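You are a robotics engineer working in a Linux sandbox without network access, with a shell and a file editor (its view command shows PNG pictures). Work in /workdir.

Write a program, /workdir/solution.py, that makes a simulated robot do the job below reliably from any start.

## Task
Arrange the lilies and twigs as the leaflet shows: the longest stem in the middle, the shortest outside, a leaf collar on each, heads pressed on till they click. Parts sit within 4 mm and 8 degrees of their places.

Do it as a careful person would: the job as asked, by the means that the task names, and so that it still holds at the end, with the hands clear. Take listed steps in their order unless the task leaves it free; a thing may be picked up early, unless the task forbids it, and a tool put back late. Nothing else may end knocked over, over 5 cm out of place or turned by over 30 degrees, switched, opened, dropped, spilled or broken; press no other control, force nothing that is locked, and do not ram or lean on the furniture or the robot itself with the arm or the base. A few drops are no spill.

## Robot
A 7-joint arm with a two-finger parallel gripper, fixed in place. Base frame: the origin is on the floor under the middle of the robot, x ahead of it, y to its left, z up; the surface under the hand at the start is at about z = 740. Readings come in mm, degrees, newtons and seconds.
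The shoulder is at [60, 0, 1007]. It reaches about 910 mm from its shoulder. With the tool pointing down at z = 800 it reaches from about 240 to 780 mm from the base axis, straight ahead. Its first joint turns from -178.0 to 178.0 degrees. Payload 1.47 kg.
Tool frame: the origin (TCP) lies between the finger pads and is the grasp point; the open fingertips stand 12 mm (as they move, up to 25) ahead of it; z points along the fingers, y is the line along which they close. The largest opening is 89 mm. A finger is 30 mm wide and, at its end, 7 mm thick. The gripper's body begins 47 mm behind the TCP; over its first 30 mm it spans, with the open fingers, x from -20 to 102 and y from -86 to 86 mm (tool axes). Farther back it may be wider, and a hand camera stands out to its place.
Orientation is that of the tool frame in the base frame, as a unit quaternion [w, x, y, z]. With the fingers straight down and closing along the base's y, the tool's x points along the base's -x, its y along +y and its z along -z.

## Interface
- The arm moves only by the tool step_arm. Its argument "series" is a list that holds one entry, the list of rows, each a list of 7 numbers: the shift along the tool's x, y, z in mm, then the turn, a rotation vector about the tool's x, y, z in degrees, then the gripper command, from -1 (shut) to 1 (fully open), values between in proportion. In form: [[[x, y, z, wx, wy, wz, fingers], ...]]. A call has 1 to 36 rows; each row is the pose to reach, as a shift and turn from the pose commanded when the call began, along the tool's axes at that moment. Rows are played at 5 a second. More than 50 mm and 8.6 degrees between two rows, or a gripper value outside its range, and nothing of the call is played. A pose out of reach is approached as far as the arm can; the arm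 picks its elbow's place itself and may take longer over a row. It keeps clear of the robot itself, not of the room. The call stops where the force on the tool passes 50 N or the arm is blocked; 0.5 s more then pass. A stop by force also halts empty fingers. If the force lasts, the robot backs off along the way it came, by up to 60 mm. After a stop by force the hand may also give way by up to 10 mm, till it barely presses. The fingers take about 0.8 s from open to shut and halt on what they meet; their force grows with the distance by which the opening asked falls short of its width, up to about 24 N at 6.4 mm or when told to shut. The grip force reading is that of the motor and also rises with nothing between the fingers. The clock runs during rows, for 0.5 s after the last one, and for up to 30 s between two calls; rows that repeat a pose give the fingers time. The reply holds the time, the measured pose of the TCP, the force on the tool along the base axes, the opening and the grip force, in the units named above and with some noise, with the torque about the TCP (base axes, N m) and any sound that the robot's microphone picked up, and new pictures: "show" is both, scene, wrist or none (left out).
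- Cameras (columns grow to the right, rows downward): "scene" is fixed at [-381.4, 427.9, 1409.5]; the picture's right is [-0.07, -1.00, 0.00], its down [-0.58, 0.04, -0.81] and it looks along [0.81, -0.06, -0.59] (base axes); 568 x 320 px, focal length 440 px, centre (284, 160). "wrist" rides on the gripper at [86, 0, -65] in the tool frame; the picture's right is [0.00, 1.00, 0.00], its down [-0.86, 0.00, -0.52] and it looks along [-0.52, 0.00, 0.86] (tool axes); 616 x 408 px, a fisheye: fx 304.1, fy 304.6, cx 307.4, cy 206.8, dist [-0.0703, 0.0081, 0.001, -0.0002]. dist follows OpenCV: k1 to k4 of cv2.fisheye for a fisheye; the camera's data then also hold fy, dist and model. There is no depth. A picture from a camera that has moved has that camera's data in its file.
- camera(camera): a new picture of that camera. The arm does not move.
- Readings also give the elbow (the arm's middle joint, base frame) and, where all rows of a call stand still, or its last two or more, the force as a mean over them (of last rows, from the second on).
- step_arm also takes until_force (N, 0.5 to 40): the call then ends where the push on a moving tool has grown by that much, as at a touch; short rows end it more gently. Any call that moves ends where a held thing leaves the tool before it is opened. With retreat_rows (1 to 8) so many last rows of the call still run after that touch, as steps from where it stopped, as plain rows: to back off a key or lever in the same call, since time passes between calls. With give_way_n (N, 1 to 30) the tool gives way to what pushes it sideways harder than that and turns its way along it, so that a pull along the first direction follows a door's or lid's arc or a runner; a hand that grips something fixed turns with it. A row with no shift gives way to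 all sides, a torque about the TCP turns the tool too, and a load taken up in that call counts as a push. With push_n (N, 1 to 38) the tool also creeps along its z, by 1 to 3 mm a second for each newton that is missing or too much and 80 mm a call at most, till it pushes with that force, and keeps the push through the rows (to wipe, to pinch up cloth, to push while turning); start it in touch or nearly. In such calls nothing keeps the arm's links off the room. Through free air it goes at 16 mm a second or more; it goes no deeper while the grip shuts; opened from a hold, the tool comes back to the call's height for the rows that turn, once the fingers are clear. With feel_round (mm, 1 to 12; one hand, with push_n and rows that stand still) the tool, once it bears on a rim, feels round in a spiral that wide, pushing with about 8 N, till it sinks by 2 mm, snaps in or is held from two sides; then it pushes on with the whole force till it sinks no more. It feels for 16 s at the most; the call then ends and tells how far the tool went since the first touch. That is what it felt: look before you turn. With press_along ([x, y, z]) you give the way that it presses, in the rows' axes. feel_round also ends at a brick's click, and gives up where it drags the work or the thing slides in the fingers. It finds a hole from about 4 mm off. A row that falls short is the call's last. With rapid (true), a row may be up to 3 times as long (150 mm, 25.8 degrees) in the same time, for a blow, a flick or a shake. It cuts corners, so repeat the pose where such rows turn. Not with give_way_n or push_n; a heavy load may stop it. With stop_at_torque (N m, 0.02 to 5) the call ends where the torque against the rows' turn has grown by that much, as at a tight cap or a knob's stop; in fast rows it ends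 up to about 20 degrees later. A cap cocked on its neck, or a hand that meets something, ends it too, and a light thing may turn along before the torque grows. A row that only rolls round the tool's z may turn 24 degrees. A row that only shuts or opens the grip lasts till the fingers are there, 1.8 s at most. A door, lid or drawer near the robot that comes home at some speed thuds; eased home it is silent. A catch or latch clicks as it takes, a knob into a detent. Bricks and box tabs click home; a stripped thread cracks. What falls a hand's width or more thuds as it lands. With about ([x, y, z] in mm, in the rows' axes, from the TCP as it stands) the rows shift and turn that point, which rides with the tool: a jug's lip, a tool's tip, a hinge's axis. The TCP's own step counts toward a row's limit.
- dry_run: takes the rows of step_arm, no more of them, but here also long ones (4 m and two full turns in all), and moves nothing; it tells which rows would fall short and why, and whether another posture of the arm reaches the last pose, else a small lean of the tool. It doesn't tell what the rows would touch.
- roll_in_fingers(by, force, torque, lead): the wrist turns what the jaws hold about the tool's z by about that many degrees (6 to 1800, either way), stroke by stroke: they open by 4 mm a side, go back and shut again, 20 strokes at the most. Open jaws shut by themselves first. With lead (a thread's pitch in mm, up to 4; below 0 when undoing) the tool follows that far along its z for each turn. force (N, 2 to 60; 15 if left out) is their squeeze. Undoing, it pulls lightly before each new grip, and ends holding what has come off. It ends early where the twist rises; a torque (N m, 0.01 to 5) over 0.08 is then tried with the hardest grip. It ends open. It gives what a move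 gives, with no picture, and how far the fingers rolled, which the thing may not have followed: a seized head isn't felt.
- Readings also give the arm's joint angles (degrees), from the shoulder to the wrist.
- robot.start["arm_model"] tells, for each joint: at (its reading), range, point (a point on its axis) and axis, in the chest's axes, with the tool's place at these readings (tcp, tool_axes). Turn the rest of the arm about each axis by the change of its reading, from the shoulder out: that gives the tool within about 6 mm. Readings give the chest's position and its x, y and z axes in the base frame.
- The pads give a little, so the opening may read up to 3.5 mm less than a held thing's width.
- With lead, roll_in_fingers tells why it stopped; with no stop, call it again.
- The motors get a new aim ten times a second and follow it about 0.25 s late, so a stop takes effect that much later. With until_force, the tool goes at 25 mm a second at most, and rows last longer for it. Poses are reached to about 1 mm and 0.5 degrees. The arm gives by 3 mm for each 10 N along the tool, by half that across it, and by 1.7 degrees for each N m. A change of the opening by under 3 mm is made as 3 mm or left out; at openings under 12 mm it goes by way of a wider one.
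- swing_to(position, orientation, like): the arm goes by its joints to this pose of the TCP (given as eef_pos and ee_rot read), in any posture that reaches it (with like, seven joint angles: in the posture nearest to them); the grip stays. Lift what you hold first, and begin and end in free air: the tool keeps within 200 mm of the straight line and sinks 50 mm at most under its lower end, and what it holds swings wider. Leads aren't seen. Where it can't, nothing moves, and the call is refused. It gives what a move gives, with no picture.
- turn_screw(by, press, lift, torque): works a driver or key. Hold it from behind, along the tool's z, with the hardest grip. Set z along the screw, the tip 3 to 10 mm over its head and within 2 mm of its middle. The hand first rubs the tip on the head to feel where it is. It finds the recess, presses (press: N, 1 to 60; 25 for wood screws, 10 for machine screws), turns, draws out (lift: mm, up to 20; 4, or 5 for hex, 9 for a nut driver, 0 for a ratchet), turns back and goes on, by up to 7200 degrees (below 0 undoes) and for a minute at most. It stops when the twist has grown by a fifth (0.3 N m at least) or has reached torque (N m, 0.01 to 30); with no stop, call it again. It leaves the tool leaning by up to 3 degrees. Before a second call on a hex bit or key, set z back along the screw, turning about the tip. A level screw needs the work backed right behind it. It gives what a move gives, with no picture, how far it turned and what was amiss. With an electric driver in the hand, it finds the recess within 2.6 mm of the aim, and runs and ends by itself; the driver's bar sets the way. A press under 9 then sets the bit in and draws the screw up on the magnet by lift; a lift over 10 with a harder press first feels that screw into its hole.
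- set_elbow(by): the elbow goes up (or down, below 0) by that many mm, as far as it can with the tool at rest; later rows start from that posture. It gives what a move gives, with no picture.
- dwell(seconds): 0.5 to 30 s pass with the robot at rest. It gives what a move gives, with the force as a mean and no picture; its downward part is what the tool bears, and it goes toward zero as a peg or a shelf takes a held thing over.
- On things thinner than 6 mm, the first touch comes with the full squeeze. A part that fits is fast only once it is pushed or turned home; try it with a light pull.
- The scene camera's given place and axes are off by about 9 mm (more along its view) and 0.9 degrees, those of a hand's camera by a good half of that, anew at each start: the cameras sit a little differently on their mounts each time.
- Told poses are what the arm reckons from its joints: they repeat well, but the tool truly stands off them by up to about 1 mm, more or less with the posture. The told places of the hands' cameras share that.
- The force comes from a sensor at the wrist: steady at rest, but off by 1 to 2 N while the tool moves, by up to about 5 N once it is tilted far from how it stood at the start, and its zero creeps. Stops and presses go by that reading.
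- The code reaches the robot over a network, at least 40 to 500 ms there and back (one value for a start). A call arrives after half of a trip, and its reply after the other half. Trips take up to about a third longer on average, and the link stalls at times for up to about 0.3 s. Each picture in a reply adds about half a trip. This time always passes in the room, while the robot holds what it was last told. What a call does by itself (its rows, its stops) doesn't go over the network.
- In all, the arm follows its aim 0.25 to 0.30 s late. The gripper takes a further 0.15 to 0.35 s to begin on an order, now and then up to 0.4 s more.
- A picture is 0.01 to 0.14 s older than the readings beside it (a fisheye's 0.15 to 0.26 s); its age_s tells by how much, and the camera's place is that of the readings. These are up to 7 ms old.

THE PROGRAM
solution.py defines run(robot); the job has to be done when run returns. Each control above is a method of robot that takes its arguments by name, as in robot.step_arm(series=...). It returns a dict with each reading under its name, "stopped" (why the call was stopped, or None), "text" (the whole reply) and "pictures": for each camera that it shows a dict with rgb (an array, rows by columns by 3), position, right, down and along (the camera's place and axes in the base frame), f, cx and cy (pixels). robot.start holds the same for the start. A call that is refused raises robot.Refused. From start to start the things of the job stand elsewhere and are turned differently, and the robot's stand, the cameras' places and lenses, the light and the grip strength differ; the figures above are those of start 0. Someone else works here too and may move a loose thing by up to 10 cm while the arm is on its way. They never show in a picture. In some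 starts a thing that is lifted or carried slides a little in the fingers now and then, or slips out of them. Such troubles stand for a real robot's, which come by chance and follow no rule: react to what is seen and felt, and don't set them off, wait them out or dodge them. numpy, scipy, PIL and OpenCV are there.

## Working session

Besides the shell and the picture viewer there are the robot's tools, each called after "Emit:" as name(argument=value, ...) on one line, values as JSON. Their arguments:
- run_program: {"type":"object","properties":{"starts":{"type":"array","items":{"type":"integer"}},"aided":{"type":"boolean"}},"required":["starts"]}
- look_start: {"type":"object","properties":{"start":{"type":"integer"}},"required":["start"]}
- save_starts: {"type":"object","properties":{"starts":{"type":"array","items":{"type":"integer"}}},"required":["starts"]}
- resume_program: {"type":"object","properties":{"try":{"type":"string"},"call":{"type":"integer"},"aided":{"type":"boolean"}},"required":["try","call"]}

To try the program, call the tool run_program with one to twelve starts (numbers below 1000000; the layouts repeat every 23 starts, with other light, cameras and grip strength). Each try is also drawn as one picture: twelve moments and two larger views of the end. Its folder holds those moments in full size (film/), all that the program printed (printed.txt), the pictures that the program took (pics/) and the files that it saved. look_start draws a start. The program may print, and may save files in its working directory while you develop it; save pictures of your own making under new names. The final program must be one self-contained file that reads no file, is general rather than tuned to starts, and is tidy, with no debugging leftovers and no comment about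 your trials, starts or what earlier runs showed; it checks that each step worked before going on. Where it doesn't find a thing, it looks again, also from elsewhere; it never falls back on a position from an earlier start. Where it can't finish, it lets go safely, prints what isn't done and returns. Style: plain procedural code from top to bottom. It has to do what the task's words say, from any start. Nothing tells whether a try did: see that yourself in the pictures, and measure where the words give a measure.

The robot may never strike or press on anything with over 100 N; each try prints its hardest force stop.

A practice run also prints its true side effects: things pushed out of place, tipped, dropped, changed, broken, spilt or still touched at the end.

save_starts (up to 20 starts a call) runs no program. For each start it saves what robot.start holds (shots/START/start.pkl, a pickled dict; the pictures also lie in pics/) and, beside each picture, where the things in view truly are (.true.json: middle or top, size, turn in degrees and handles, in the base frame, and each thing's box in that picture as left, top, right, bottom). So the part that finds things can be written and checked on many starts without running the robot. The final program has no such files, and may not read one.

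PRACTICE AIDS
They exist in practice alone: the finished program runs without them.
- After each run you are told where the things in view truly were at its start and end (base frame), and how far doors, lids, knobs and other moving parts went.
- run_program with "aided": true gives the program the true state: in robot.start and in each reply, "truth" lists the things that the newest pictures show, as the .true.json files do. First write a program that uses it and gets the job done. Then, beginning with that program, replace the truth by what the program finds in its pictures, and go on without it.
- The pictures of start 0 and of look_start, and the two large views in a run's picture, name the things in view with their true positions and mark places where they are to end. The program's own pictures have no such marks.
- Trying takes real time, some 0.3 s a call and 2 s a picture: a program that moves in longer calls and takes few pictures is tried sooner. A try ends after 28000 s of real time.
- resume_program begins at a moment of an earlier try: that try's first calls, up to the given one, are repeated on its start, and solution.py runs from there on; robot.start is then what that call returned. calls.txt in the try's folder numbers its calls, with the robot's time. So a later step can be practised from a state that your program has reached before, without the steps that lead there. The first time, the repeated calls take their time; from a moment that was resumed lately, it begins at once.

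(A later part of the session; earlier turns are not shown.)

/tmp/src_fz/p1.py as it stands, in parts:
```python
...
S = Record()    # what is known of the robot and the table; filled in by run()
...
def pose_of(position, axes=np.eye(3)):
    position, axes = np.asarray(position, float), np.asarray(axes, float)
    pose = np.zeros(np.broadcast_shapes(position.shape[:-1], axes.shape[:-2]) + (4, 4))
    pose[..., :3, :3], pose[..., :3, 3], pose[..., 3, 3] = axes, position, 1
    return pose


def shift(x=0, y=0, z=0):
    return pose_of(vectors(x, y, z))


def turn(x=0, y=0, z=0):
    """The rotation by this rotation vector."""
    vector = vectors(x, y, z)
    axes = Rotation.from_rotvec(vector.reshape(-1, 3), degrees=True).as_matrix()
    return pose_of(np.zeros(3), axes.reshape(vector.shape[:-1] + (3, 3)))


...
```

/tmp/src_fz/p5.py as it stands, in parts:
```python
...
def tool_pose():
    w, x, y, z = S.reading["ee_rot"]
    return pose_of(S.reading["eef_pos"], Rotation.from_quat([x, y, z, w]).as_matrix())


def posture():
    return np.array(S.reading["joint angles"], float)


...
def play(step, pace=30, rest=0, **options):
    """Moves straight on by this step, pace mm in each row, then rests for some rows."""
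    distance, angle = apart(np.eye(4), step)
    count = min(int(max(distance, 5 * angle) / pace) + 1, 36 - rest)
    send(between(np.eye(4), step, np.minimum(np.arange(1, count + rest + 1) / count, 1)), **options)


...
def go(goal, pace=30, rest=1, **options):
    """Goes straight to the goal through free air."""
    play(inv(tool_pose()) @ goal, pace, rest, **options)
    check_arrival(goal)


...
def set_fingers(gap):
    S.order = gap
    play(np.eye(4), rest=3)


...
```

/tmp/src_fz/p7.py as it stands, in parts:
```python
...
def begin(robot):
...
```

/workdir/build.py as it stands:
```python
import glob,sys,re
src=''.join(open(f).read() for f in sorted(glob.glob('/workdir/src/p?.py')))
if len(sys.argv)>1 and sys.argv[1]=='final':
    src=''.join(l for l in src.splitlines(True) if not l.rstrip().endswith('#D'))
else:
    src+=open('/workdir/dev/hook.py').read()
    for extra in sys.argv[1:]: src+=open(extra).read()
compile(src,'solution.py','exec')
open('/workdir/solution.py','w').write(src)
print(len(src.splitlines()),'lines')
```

View /workdir/v/a.png

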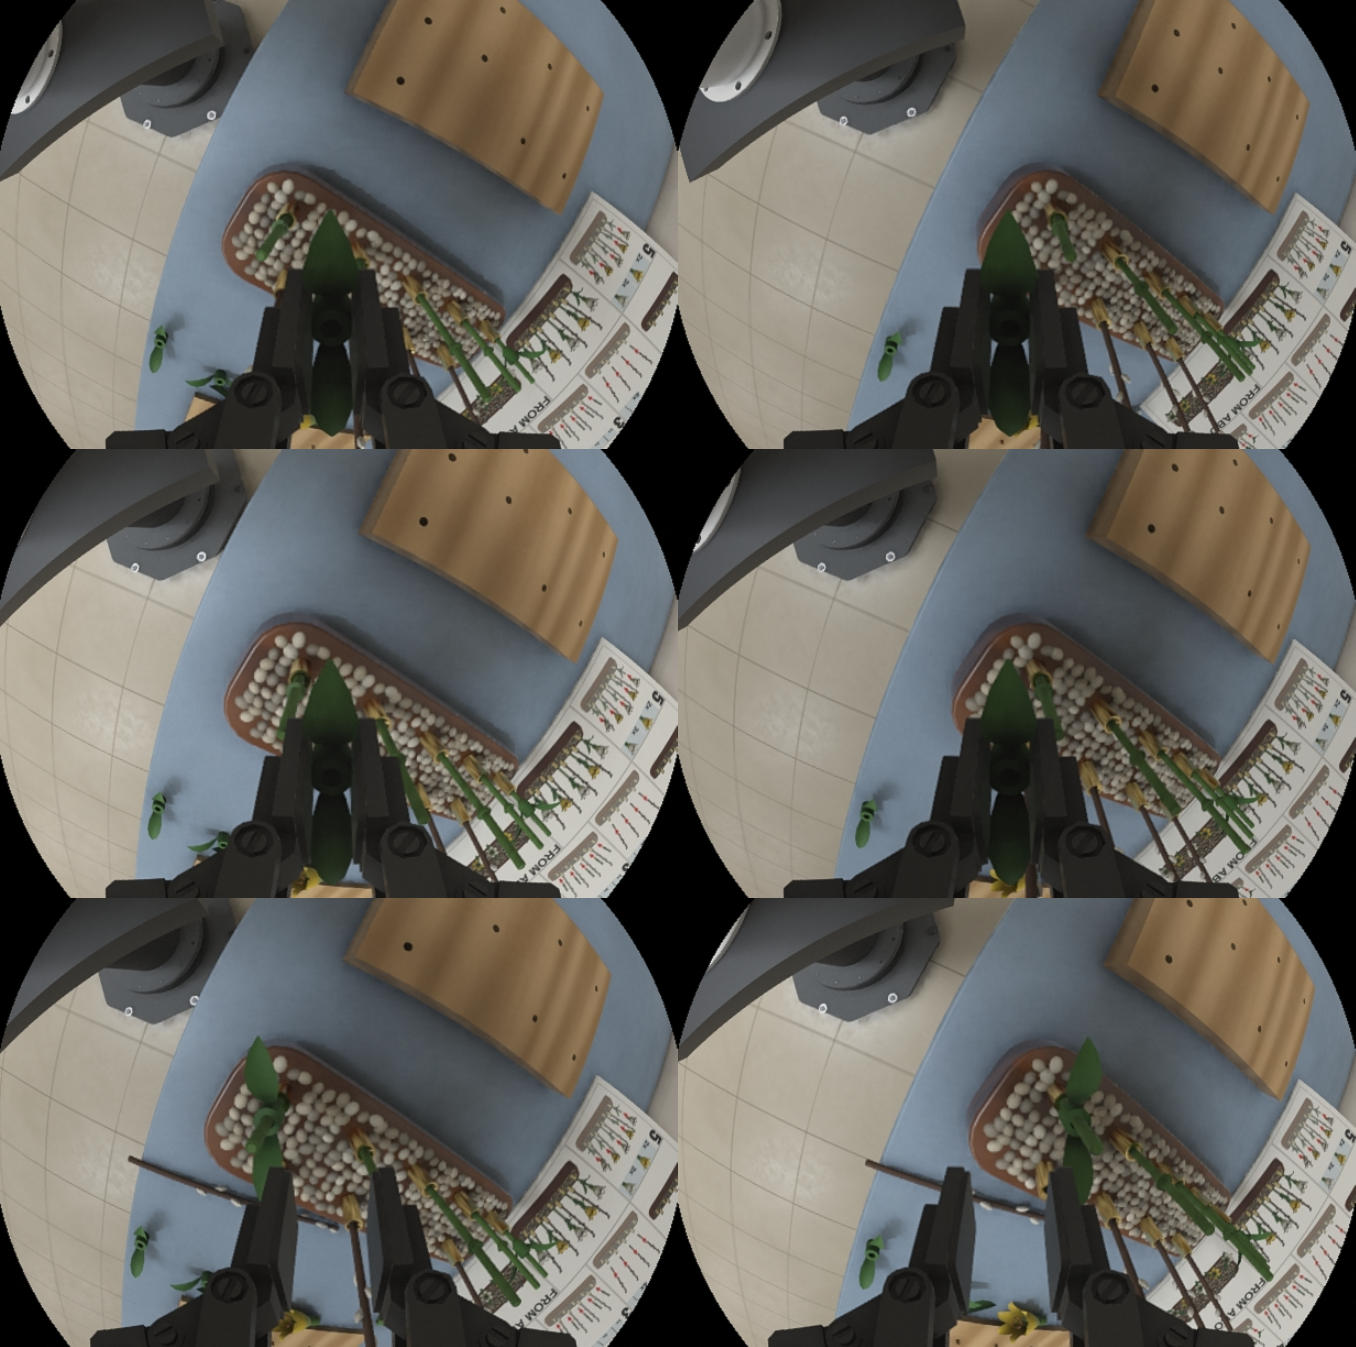

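```bash
cd /workdir && cat > dev/x3.py <<'EOF'

def run(robot):
    begin(robot); out=[]
    S.floor=740
    def shot():
        play(np.eye(4),rest=2,show="scene"); out.append((tool_pose(),posture(),S.gap,S.reading['pictures']['scene']))
    go(shift(z=110)@tool_pose())
    go(pose_of([190,400,1080],tool_pose()[:3,:3]))
    set_fingers(25); shot()
    sign=1 if posture()[6]<0 else -1
    for k in range(6):
        play(turn(z=45*sign),rest=1); shot()
    _pk.dump(out,open('hand.pkl','wb'))
EOF
python build.py dev/x3.py
```

```text
2557 lines
```

Emit:
run_program(starts=[0], aided=true)

```text
start 0: the program ran to its end; ended at 33 s after 16 calls; force stops 0; side effects: none; picture: runs/030_start0/film.png
truly, at the start (base frame, mm): wooden flower stand middle [419.0, 328.0, 773.0], turned -60.0 degrees; short green stem middle [129.0, 522.0, 796.0], turned -39.0 degrees; green leaf collar middle [335.0, 141.0, 755.0], turned -64.0 degrees; medium green stem middle [167.0, 569.0, 808.0], turned -39.0 degrees; green leaf collar middle [280.0, 215.0, 755.0], turned -155.0 degrees; long green stem middle [213.0, 531.0, 821.0], turned -39.0 degrees; green leaf collar middle [739.0, 92.0, 767.0], turned -59.0 degrees; medium green stem middle [222.0, 446.0, 808.0], turned -39.0 degrees; green leaf collar middle [546.0, 417.0, 755.0], turned 83.0 degrees; short green stem middle [175.0, 484.0, 796.0], turned -39.0 degrees; green leaf collar middle [654.0, 221.0, 767.0], turned 67.0 degrees; brown willow twig middle [228.0, 617.0, 852.0], turned -39.0 degrees; brown willow twig middle [298.0, 560.0, 852.0], turned -39.0 degrees; brown willow twig middle [279.0, 678.0, 852.0], turned -39.0 degrees; brown willow twig middle [348.0, 621.0, 852.0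], turned -39.0 degrees; white lily head middle [402.0, 131.0, 755.0], turned -73.0 degrees
truly, at the end (base frame, mm): wooden flower stand middle [419.0, 328.0, 773.0], turned -60.0 degrees; short green stem middle [129.0, 522.0, 796.0], turned -39.0 degrees; green leaf collar middle [335.0, 141.0, 755.0], turned -64.0 degrees; medium green stem middle [167.0, 569.0, 808.0], turned -39.0 degrees; green leaf collar middle [280.0, 215.0, 755.0], turned -155.0 degrees; long green stem middle [213.0, 531.0, 821.0], turned -39.0 degrees; green leaf collar middle [739.0, 92.0, 767.0], turned -59.0 degrees; medium green stem middle [222.0, 446.0, 808.0], turned -39.0 degrees; green leaf collar middle [546.0, 417.0, 755.0], turned 83.0 degrees; short green stem middle [175.0, 484.0, 796.0], turned -39.0 degrees; green leaf collar middle [654.0, 221.0, 767.0], turned 67.0 degrees; brown willow twig middle [228.0, 617.0, 852.0], turned -39.0 degrees; brown willow twig middle [298.0, 560.0, 852.0], turned -39.0 degrees; brown willow twig middle [279.0, 678.0, 852.0], turned -39.0 degrees; brown willow twig middle [348.0, 621.0, 852.0], turned -39.0 degrees; white lily head middle [402.0, 131.0, 755.0], turned -73.0 degrees
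```

```bash
cd /workdir && ls && cat fz/a.txt | tail -40 && wc -l src/*.py && ps aux | grep t23 | head
```

```text
build.py
dev
fz
lg
mont.py
pics
runs
shots
sm
solution.py
src
src_v1
src_v2
src_v3
src_v4
src_v5
src_v6
start0
tab.py
v
0:1 OK [0 aside white] {3 drop twig r697 u0.0} {4 drop long r495 u0.0} [18 aside white] {18 drop white r576 u0.3} calls 603 U 4 arm 8 t520
1:1 OK [0 aside yellow] {0 drop twig r491 u-0.0} {4 drop long r427 u0.0} {7 drop short r356 u-0.1} {11 drop collar r430 u1.0} {13 drop collar r704 u0.0} [13 aside collar] calls 654 U 6 arm 25 t445
2:1 OK [0 aside yellow] {2 drop twig r659 u0.0} {5 drop medium r551 u0.0} {5 drop medium r426 u0.0} {9 drop collar r397 u-1.0} [10 aside collar] {11 drop collar r636 u1.0} [12 aside collar] [12 aside collar] {12 drop collar r622 u-1.0} [12 aside collar] [12 aside collar] [13 aside collar] [13 aside collar] {17 drop yellow r615 u0.3} [18 aside white] calls 827 U 2 arm 6 t602
3:1 OK [0 aside collar] {2 drop twig r775 u0.0} {7 drop short r505 u-0.0} {10 drop collar r721 u-1.0} [13 aside collar] [13 aside collar] {13 drop collar r457 u0.0} [13 aside collar] [15 aside white] [17 aside yellow] [18 aside white] !18 the arm has no room to go on !18 the arm has no room to go on !18 the arm has no room to go on [18 aside white] calls 791 U 8 arm 9 t390
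5:1 OK {8 drop short r385 u-0.1} {8 drop short r466 u-0.0} {9 drop collar r698 u0.0} {10 drop collar r660 u1.0} [13 aside collar] {13 drop collar r546 u0.0} [13 aside collar] {13 drop collar r457 u0.0} [13 aside collar] {15 drop white r799 u0.3} [17 aside yellow] [18 aside white] calls 748 U 12 arm -5 t435
6:1 OK [0 aside white] {0 drop collar r734 u1.0} [3 aside twig] [3 aside collar] {3 drop twig r607 u0.0} [3 aside twig] {14 drop white r668 u0.3} calls 675 U 4 arm 2 t218
7:1 OK [0 aside collar] {0 drop collar r676 u0.0} [0 aside collar] {6 drop medium r450 u0.3} {8 drop short r407 u-0.1} [13 aside white] [13 aside collar] [13 aside collar] {16 drop yellow r743 u0.3} [16 aside yellow] [17 aside yellow] calls 745 U 2 arm 9 t227
8:1 OK {1 drop twig r451 u-0.0} [13 aside collar] [13 aside collar] calls 576 U 3 arm 12 t208
   281 src/p1.py
   288 src/p2.py
   220 src/p3.py
   330 src/p4.py
   439 src/p5.py
   378 src/p6.py
   556 src/p7.py
  2492 total
agent    28554  0.0  0.0   4320  2632 ?        S    00:06   0:00 grep t23
```

```bash
cd /workdir && cat src/p1*.py src/p3*.py
```

```text
"""Arranges silk lilies and willow twigs in their stand, in the order of the leaflet.

Lengths are in mm and angles in degrees. A pose is a 4 x 4 matrix, in the base frame unless
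said otherwise. A part's origin is the middle of its foot and its z runs along its axis.
"""
from contextlib import suppress
from functools import cache
from itertools import islice, product

import cv2
import numpy as np
from numpy.linalg import inv, norm
from scipy.optimize import least_squares
from scipy.spatial import cKDTree
from scipy.spatial.transform import Rotation


class Record:
    """A bundle of named values."""

    def __init__(self, **values):
        vars(self).update(values)


class Trouble(Exception):
    """A step did not work out and has to be begun again from a fresh look."""


S = Record()    # what is known of the robot and the table; filled in by run()


# ---------------------------------------------------------------- geometry

UP = np.array([0.0, 0.0, 1.0])


def unit(v):
    return v / (norm(v, axis=-1, keepdims=True) + 1e-9)


def vectors(x, y, z):
    return np.stack(np.broadcast_arrays(x, y, z), -1).astype(float)


def pose_of(position, axes=np.eye(3)):
    position, axes = np.asarray(position, float), np.asarray(axes, float)
    pose = np.zeros(np.broadcast_shapes(position.shape[:-1], axes.shape[:-2]) + (4, 4))
    pose[..., :3, :3], pose[..., :3, 3], pose[..., 3, 3] = axes, position, 1
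    return pose


def shift(x=0, y=0, z=0):
    return pose_of(vectors(x, y, z))


def turn(x=0, y=0, z=0):
    """The rotation by this rotation vector."""
    vector = vectors(x, y, z)
    axes = Rotation.from_rotvec(vector.reshape(-1, 3), degrees=True).as_matrix()
    return pose_of(np.zeros(3), axes.reshape(vector.shape[:-1] + (3, 3)))


def hand_axes(heading, tilt):
    """The tool pointing down, its camera toward the heading, its fingers leaning that way by tilt."""
    return turn(z=heading) @ turn(y=np.negative(tilt)) @ turn(x=180)


def rotation_vector(pose):
    return Rotation.from_matrix(pose[..., :3, :3]).as_rotvec(degrees=True)


def apply(pose, points):
    """Points (n, 3) carried by one pose or by a stack of poses."""
    return np.asarray(points) @ np.swapaxes(pose[..., :3, :3], -1, -2) + pose[..., None, :3, 3]


def point_of(pose, x=0, y=0, z=0):
    return pose[..., :3, :3] @ np.array([x, y, z], float) + pose[..., :3, 3]


def between(a, b, shares):
    """Poses on the straight way from a to b."""
    way = inv(a) @ b
    shares = np.asarray(shares, float)[:, None]
    return a @ pose_of(shares * way[:3, 3]) @ turn(*(shares * rotation_vector(way)).T)


def apart(a, b):
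    """The distance and the angle between two poses."""
    way = inv(a) @ b
    return norm(way[..., :3, 3], axis=-1), norm(rotation_vector(way), axis=-1)


def angle_between(a, b):
    return np.degrees(np.arctan2(norm(np.cross(a, b)), a @ b))


def bearing(v):
    return np.degrees(np.arctan2(v[..., 1], v[..., 0]))


def cos(angle):
    return np.cos(np.radians(angle))


def sin(angle):
    return np.sin(np.radians(angle))


def combinations(*values):
    """Every combination of the values, as one flat array for each argument."""
    return [a.ravel() for a in np.meshgrid(*values, indexing="ij")]


def ramp(value, zero, one):
    return np.clip((value - zero) / (one - zero), 0, 1)


# ---------------------------------------------------------------- the parts and the fixtures

TABLE, GREEN, PLANT, WHITE, YELLOW, BRASS, WOOD, BARK, THING, LIGHT = range(10)    # colour classes

STEM_LENGTH = {"long": 150, "medium": 125, "short": 100}
TWIG_LENGTH = 209.5
BUD_HEIGHTS = np.array([71, 91, 107, 122, 140, 156, 172, 190, 206])
BUD_ANGLES = 137.5 * np.arange(9)
SOCKET_DEPTH, RACK_DEPTH = 27.5, 30
COLLAR_DROP = 52      # a collar rests this far under the top of its stem
HEAD_DEPTH = 12.5     # a head has clicked when the stem is this deep in it
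HEAD_HEIGHT = 61.5

# The sockets in the stand's frame: x and y of the mouth, then the lean toward x and toward y.
SOCKET_TABLE = [(-132, -22.3, -10, 0), (-66, -22.3, -5, 0), (0, -22.3, 0, 0), (66, -22.3, 5, 0),
                (132, -22.3, 10, 0), (-103, 30.3, -7, 7), (-35, 30.3, -3, 7), (35, 30.3, 3, 7),
                (103, 30.3, 7, 7)]
SOCKETS = [shift(x, y, 65.5) @ turn(-back, side) @ shift(z=-SOCKET_DEPTH)
           for x, y, side, back in SOCKET_TABLE]

# The fixtures' footprints (x and y from, x and y to), their heights, and the pegs of the board.
FOOTPRINTS = {"board": (-120, -140, 120, 140), "rack": (-82, -132, 82, 132),
              "stand": (-165, -52, 165, 52), "leaflet": (-210, 0, 210, 195)}
HEIGHTS = {"board": 12, "rack": 36, "stand": 42, "leaflet": 265}
PEGS = np.array([(x, y, 18) for x, ys in ((70, (-115, -57.5, 0, 57.5, 115)), (-10, (-95, 0, 95)),
                                          (-95, (-47.5, 47.5))) for y in ys])

# The leaflet's steps: which part goes to which socket, and how it is turned there.
STEPS = [("twig", 5, 0), ("twig", 6, 0), ("twig", 7, 0), ("twig", 8, 0),
         ("long", 2, 0), ("medium", 1, 0), ("medium", 3, 0), ("short", 0, 0), ("short", 4, 0),
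         ("collar", 0, 55), ("collar", 4, 125), ("collar", 1, 115), ("collar", 3, 65),
         ("collar", 2, 80),
         ("white", 0, 0), ("white", 4, 0), ("yellow", 1, 0), ("yellow", 3, 0), ("white", 2, 0)]
RODS, HEADS = ("twig", *STEM_LENGTH), ("white", "yellow")
SORTS = {"twig": "twig", **dict.fromkeys(STEM_LENGTH, "stem"), "collar": "collar",
         **dict.fromkeys(HEADS, "head")}
NAMES = {"twig": "twig", **{kind: f"{kind} stem" for kind in STEM_LENGTH}, "collar": "leaf collar",
         **{kind: f"{kind} head" for kind in HEADS}}

# A shape is made of:
#   tubes: bodies of revolution (pose, h0, r0, h1, r1, colour, ends that show against others),
#   rims:  fixed edge points (points, outward directions, colour),
#   balls: spheres (x, y, z, radius) that fill it,
#   patches: convex pieces (corners, colour), for telling what hides what.


def balls_along(profile, pitch=5):
    heights, radii = np.transpose(profile)
    h = np.linspace(heights[0], heights[-1], int(np.ptp(heights) / pitch) + 2)
    return np.column_stack([0 * h, 0 * h, h, np.interp(h, heights, radii)])


def blade(profile, angles):
    """The edges, their outward directions, the ribs and the strips of leaves round the axis.

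    The profile lists radius, height and half width from the root to the tip."""
    r, h, w = np.transpose(profile)
    tip = unit(vectors(r[-1] - r[-2], 0, h[-1] - h[-2]))
    edge = np.vstack([vectors(r, w, h)[:-1], vectors(r, -w, h)[:-1], [[r[-1], 0, h[-1]]]])
    out = np.vstack([[[0, 1, 0]] * (len(r) - 1), [[0, -1, 0]] * (len(r) - 1), [tip]])
    spins = turn(z=angles)
    strips = np.stack([vectors(r, side * w, h)[k:len(r) - 1 + k] for k in (0, 1) for side in (1, -1)], 1)
    return *[apply(spins, p).reshape(-1, 3) for p in (edge, out, vectors(r, 0, h)[:-1])], [
        apply(spin, strip) for spin in spins for strip in strips]


def patches_of(tubes, strips, colour):
    angle = np.arange(0, 360, 30)
    ring = vectors(cos(angle), sin(angle), 0)
    return [(np.vstack([r0 * ring + h0 * UP, r1 * ring + h1 * UP]), shade)
            for _, h0, r0, h1, r1, shade, _ in tubes] + [(strip, colour) for strip in strips]


def stem_shape(length):
    bead = length - 53
    return Record(tubes=[(np.eye(4), 0, 3, length, 3, GREEN, (0, 1)),
                         (np.eye(4), bead - 2.8, 5.3, bead - 1.2, 5.3, GREEN, (0, 1))], rims=[],
                  balls=np.vstack([balls_along([(3, 3), (length - 2, 3)]), [0, 0, bead - 2, 5.5]]),
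                  middle=length / 2, band=2)


def twig_shape():
    buds = vectors(4.8 * cos(BUD_ANGLES), 4.8 * sin(BUD_ANGLES), BUD_HEIGHTS)
    return Record(tubes=[(np.eye(4), 0, 3, TWIG_LENGTH, 2.2, BARK, (0, 1))], rims=[], buds=buds,
                  balls=np.vstack([balls_along([(3, 3), (TWIG_LENGTH - 1, 2.3)]),
                                   np.column_stack([buds, np.full(9, 3.2)])]),
                  middle=TWIG_LENGTH / 2, band=2)


def collar_shape():
    leaf = [(12, 13.7, 5.2), (17, 20, 7.1), (22, 24, 7.3), (27, 27, 6.7), (32, 28.4, 5.3),
            (37, 28.8, 3.2), (41.4, 28.2, 0)]
    edge, out, rib, strips = blade(leaf, [0, 180])
    tubes, fill = [(np.eye(4), 0, 7, 15, 7, GREEN, (0, 1))], np.vstack([edge * [1, 0.7, 1], rib])
    return Record(tubes=tubes, rims=[(edge, out, GREEN)], patches=patches_of(tubes, strips, GREEN),
                  balls=np.vstack([balls_along([(6, 7), (9, 7)]),
                                   np.column_stack([fill, np.full(len(fill), 2)])]),
                  middle=12, band=2)


def head_shape(colour):
    petal = [(17, 51, 7.8), (19, 56, 8), (22.5, 60, 5.8), (27.4, 61.3, 0)]
    edge, out, rib, strips = blade(petal, np.arange(0, 360, 60))
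    tubes = [(np.eye(4), 0, 6.75, 18, 6.75, GREEN, (0,)), (np.eye(4), 18, 7.4, 30.6, 13.4, PLANT, ()),
             (np.eye(4), 30.6, 13.4, 50, 17.9, colour, ())]
    fill = np.vstack([edge, rib])
    return Record(tubes=tubes, rims=[(edge, out, colour)], patches=patches_of(tubes, strips, colour),
                  balls=np.vstack([balls_along([(5, 6.75), (17, 6.75), (31, 12.5), (46, 16.5)]),
                                   np.column_stack([fill, np.full(len(fill), 1.5)])]),
                  middle=30, band=2)


def block_shape(length, width, height, colour, corner=0):
    """A block on the table, known by its upright sides."""
    x, y = np.linspace(-1, 1, 14) * (length / 2 - corner - 4), np.linspace(-1, 1, 10) * (
        width / 2 - corner - 4)
    edge = np.vstack([vectors(x, width / 2, 0), vectors(x, -width / 2, 0),
                      vectors(length / 2, y, 0), vectors(-length / 2, y, 0)])
    out = np.repeat([[0, 1, 0], [0, -1, 0], [1, 0, 0], [-1, 0, 0]], [14, 14, 10, 10], axis=0)
    return Record(tubes=[], rims=[], sides=(edge, out, colour),
                  size=np.array([length, width, height]), middle=0, band=7)


def sockets_shape():
    """Brass tubes, each with a bright lip round a dark hole."""
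    angle = np.arange(0, 360, 30)
    ring = vectors(cos(angle), sin(angle), 0)
    lip, out = np.vstack([7 * ring, 4 * ring]) + SOCKET_DEPTH * UP, np.vstack([ring, -ring])
    return Record(tubes=[(socket, 8, 6.3, 23, 6.3, BRASS, ()) for socket in SOCKETS],
                  rims=[(apply(socket, lip), out, LIGHT) for socket in SOCKETS], middle=0, band=1.4)


def stand_shape():
    shape = block_shape(330, 105, 35, WOOD, corner=25)
    shape.tubes = [(socket, 8, 6.3, 25, 6.3, BRASS, ()) for socket in SOCKETS]
    return shape


def leaflet_shape():
    """The leaflet's origin is the middle of its front edge; its face leans back along y."""
    x, rise = np.linspace(-200, 200, 20), np.linspace(10, 250, 12)
    edge = np.vstack([vectors(x, 0, 1), vectors(210, 0.6 * rise, rise),
                      vectors(-210, 0.6 * rise, rise)])
    out = np.repeat([[0, -1, 0], [1, 0, 0], [-1, 0, 0]], [20, 12, 12], axis=0)
    return Record(tubes=[], rims=[(edge, out, THING)], middle=0, band=8)


SHAPES = {"twig": twig_shape(), "collar": collar_shape(), "white": head_shape(WHITE),
          "yellow": head_shape(YELLOW), "stand": stand_shape(), "leaflet": leaflet_shape(),
          "sockets": sockets_shape(),
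          "board": block_shape(240, 280, 12, WOOD), "rack": block_shape(165, 265, 36, WOOD),
          **{name: stem_shape(length) for name, length in STEM_LENGTH.items()}}


@cache
def sunk_shape(kind):
    """What shows of a rod whose foot is in the rack or in a socket."""
    shape, (frame, _, *rest, _) = SHAPES[kind], SHAPES[kind].tubes[0]
    return Record(**{**vars(shape), "tubes": [(frame, RACK_DEPTH + 3, *rest, (1,)), *shape.tubes[1:]]})


def shape_at(kind, pose):
    return sunk_shape(kind) if kind in RODS and pose[2, 2] > 0.9 else SHAPES[kind]


# ---------------------------------------------------------------- the hand and what is in its way

FULL_GAP = 88.8
CAMERA_BOXES = 3


def fingertip(gap):
    """How far the fingertips stand ahead of the TCP at this opening."""
    return np.interp(gap, [0, 20, 40, 56, 70, 80, 88.8], [24.4, 24.1, 22.5, 20.3, 17.3, 14.3, 11])


def hand_boxes(gap):
    """The low and high corners of boxes that fill the hand; the camera's boxes come last."""
    tip, side = fingertip(gap), gap / 2
    finger = [(-15, side, tip - 15, 15, side + 6.5, tip),
              (-15, side, tip - 37, 15, side + 11.5, tip - 15),
              (-15, side + 2, tip - 52, 15, side + 20, tip - 36),
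              (-16, 8, -47, 16, min(side + 34, 70), tip - 48),
              (-16, 8, -80, 16, min(side + 48, 86), -40)]
    boxes = finger + [(x0, -y1, z0, x1, -y0, z1) for x0, y0, z0, x1, y1, z1 in finger]
    boxes += [(-20, -50, -85, 20, 50, -47), (-42, -50, -150, 38, 50, -85),
              (76, -13, -86, 103, 13, -58), (55, -10, -112, 92, 10, -80),
              (30, -10, -140, 68, 10, -100)]
    boxes = np.array(boxes, np.float32)
    return boxes[:, :3], boxes[:, 3:]


def box_points(low, high):
    """The corners of a box and the middles of its edges and faces."""
    return vectors(*combinations(*np.linspace(low, high, 3).T))


def moved_balls(pose, balls, grow=0.0):
    return np.column_stack([apply(pose, balls[:, :3]), balls[:, 3] + grow])


@cache
def fixture_balls(name):
    """Spheres along a fixture's upper edges and in its pegs or sockets."""
    x0, y0, x1, y1 = FOOTPRINTS[name]
    top = HEIGHTS[name] - 2
    corners = vectors([x0, x1, x1, x0, x0], [y0, y0, y1, y1, y0], top)
    if name == "leaflet":
        corners = vectors([x0, x0, x1, x1], [0, 0.6 * top, 0.6 * top, 0], [0, top, top, 0])
    edges = np.vstack([np.linspace(a, b, int(norm(b - a) / 10))
                       for a, b in zip(corners, corners[1:])])
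    balls = [np.column_stack([edges, np.full(len(edges), 2)])]
    if name == "board":
        balls.append(np.column_stack([PEGS, np.full(len(PEGS), 4.5)]))
    if name == "stand":
        balls += [moved_balls(socket, balls_along([(8, 8.5), (21, 8.5)])) for socket in SOCKETS]
    return np.vstack(balls)


def obstacles(target=None):
    """Spheres for all that stands on the table, with a margin round all but the target."""
    balls = [moved_balls(pose, fixture_balls(name)) for name, pose in S.fixtures.items()]
    balls += [moved_balls(place_of(part), SHAPES[part.kind].balls, 1.5)
              for part in S.parts if part is not target]
    return np.vstack([np.zeros((0, 4))] + balls)


def solid_distance(points):
    """About how far the points are from the table, the fixtures' bodies and the walls."""
    distance = np.minimum(points[..., 2] - S.floor, depth_in(S.outline, points, walls_only=True))
    for name, pose in S.fixtures.items():
        x, y, z = np.moveaxis(apply(inv(pose).astype(points.dtype), points), -1, 0)
        x0, y0, x1, y1 = FOOTPRINTS[name]
        front = (0.6 * z - y) / 1.17 - 5 if name == "leaflet" else y0 - y
        beside = np.maximum(np.maximum(x0 - x, x - x1), np.maximum(front, y - y1)) - 1.5
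        distance = np.minimum(distance, np.maximum(beside, z - HEIGHTS[name]))
    return distance


def ball_distance(poses, gap, balls):
    """For each pose of the tool, how far the hand is from the nearest of the spheres."""
    centres = apply(poses, [[30, 0, -62]])[:, 0]
    balls = balls[cKDTree(centres).query(balls[:, :3])[0] < 200]
    local = apply(inv(poses).astype(np.float32), balls[:, :3].astype(np.float32))
    low, high = hand_boxes(gap)
    pose, ball = np.nonzero((np.abs(local - [30, 0, -62]) < [125, 135, 140]).all(-1))
    outside = np.abs(local[pose, ball][:, None] - (low + high) / 2) - (high - low) / 2
    distance = np.full(len(poses), 45.0)
    np.minimum.at(distance, pose, norm(np.maximum(outside, 0), axis=-1).min(1) - balls[ball, 3])
    return distance


def spheres_distance(centres, radii, balls):
    """For each set of spheres (m, n, 3), how far it is from the solids and from other spheres."""
    distance = solid_distance(centres) - radii
    if len(balls):
        reach, nearest = cKDTree(balls[:, :3]).query(centres)
        distance = np.minimum(distance, reach - balls[nearest, 3] - radii)
    return distance.min(-1)


def hand_distance(poses, gap):
    """For each pose of the tool, how far the hand is from the solids."""
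    points = np.vstack([box_points(*box) for box in zip(*hand_boxes(gap))]).astype(np.float32)
    return solid_distance(apply(poses.astype(np.float32), points)).min(-1)


def load_distance(poses, load, balls):
    """For each pose of the tool, how far the part in it is from everything else."""
    held = moved_balls(load.in_hand, SHAPES[load.kind].balls)
    return spheres_distance(apply(poses, held[:, :3]), held[:, 3], balls)


def clearance(poses, gap=None):
    """For each pose of the tool, how far the hand and what it holds are from everything else."""
    balls, gap = obstacles(), S.gap if gap is None else gap
    distance = np.minimum(ball_distance(poses, gap, balls), hand_distance(poses, gap))
    return np.minimum(distance, load_distance(poses, S.load, balls)) if S.load else distance


def line(a, b, pitch=8):
    """Poses close together on the straight way from a to b."""
    distance, angle = apart(a, b)
    return between(a, b, np.linspace(0, 1, int((distance + 3 * angle) / pitch) + 2))


# ---------------------------------------------------------------- the arm's postures

def arm_model(start):
    model = start["arm_model"]
    chest = pose_of(start["chest position"], np.transpose(start["chest axes"]))
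    axes = unit(np.array(model["axis"]) @ chest[:3, :3].T)
    tool = chest @ pose_of(model["tcp"], np.transpose(model["tool_axes"]))
    tool[:3, :3] = Rotation.from_matrix(tool[:3, :3]).as_matrix()
    return Record(at=np.array(model["at"]), limits=np.transpose(model["range"]), axes=axes,
                  points=apply(chest, model["point"]), tool=tool,
                  crosses=np.cross(np.eye(3), axes[:, None]))


def forward(joints):
    """For postures (n, 7): the tool's poses, and a point on each joint's axis and its direction."""
    angles = (joints - S.arm.at)[..., None, None]
    spins = np.eye(3) + sin(angles) * S.arm.crosses + (1 - cos(angles)) * (S.arm.crosses @ S.arm.crosses)
    spin, offset, points, axes = np.eye(3)[None], np.zeros((len(joints), 3)), [], []
    for k, point in enumerate(S.arm.points):
        points.append(spin @ point + offset)
        spin = spin @ spins[:, k]
        axes.append(spin @ S.arm.axes[k])
        offset = points[-1] - spin @ point
    return pose_of(offset, spin) @ S.arm.tool, np.stack(points, 1), np.stack(axes, 1)


def reach_left(poses):
    """How much farther from the shoulder the wrist could go, at these poses of the tool."""
    shoulder, elbow, wrist = S.arm.points[[1, 3, 5]]
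    x, y, z = apply(inv(poses), [shoulder])[:, 0].T
    wx, wy, wz = apply(inv(S.arm.tool), [wrist])[0]
    span = norm(elbow - shoulder) + norm(wrist - elbow)
    return span - 3 - np.hypot(np.hypot(x, y) - np.hypot(wx, wy), z - wz)


def solve(poses, joints, rounds, margin=7):
    """The postures near the given ones that reach the poses, and whether each does."""
    low, high = S.arm.limits + [[margin], [-margin]]
    joints = np.broadcast_to(joints, (len(poses), 7))
    for _ in range(rounds):
        tools, points, axes = forward(joints)
        error = np.hstack([poses[:, :3, 3] - tools[:, :3, 3], 200 * np.radians(
            rotation_vector(poses[:, :3, :3] @ tools[:, :3, :3].transpose(0, 2, 1)))])
        effect = np.concatenate([np.cross(axes, tools[:, None, :3, 3] - points), 200 * axes], 2)
        for _ in range(2):
            change = (effect @ np.linalg.solve(effect.transpose(0, 2, 1) @ effect + 100 * np.eye(6),
                                               error[..., None]))[..., 0]
            stuck = ((joints <= low) & (change < 0)) | ((joints >= high) & (change > 0))
            effect = effect * ~stuck[..., None]
        change = np.degrees(change)
        change *= np.minimum(1, 25 / (np.abs(change).max(1, keepdims=True) + 1e-9))
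        joints = np.clip(joints + change, low, high)
    return joints, norm(error, axis=1) < 0.5


def arm_distance(joints):
    """For each posture, how far the arm's links are from everything on the table.

    The forearm ends in a plate that holds the wrist from one side."""
    tools, points, axes = forward(joints)
    flange, back, plate = points[:, 6], tools[:, :3, 2], points[:, 5] - 45 * axes[:, 5]
    links = [(flange - 25 * back, flange - 97 * back, 3), (flange - 97 * back, points[:, 5], 3),
             (points[:, 5], points[:, 3], 9), (plate, plate - 120 * axes[:, 4], 4)]
    centres = np.concatenate([np.linspace(*link, axis=1) for link in links], 1)
    return spheres_distance(centres, np.repeat([46, 52, 55, 50], [3, 3, 9, 4]), obstacles())


def strain(joints):
    """How awkward postures are: twisted, stretched, folded back or near a joint's limit."""
    margin = np.minimum(joints - S.arm.limits[0], S.arm.limits[1] - joints)
    easy = np.clip(joints, [-97, -38, -180, 50, -110, -15, -180], [97, 180, 180, 135, 110, 180, 180])
    return (np.abs(joints) @ [0, 0, 0.2, 0, 0.1, 0, 0.03] + 2.5 * np.maximum(0, 28 - margin).sum(1)
            + np.abs(joints - easy) @ [1, 2, 0, 1.5, 1, 1.5, 0])


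def best_postures(stops):
    """For each series of poses (m, k, 4, 4): a posture at its first pose from which the others are
    reached in turn, and its cost; the cost is infinite where there is none."""
    twist, wrist = combinations([0, -45, 45], np.arange(4))
    seeds = np.zeros((len(stops), len(twist), 7)) + [0, 10, 0, 85, 0, 0, 0]
    seeds[..., 0] = bearing(stops[:, :1, :3, 3].reshape(-1, 1, 3) - S.arm.points[0]) - 0.5 * twist
    seeds[..., 2], seeds[..., 4:6] = twist, np.array([(0, 75), (80, 70), (-80, 70), (0, -10)])[wrist]
    seeds, stops = seeds.reshape(-1, 7), np.repeat(stops, len(twist), 0)
    seeds[:, 6] = bearing((inv(forward(seeds)[0]) @ stops[:, 0])[:, :3, 0])
    first, reached = solve(stops[:, 0], seeds, 25)
    cost, joints = np.where(reached, 0.0, np.inf), first.copy()
    for k in range(stops.shape[1]):
        live = np.isfinite(cost)
        if live.any():
            after, reached = solve(stops[live, k], joints[live], 8)
            room = arm_distance(after)
            fine = reached & (np.abs(after - joints[live]).max(1) < 45) & (room > 3)
            effort = strain(after) + np.maximum(0, 25 - room)
            cost[live] = np.maximum(cost[live], np.where(fine, effort, np.inf))
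            joints[live] = after
    best = cost.reshape(-1, len(twist)).argmin(1) + np.arange(0, len(cost), len(twist))
    return first[best], cost[best]
```

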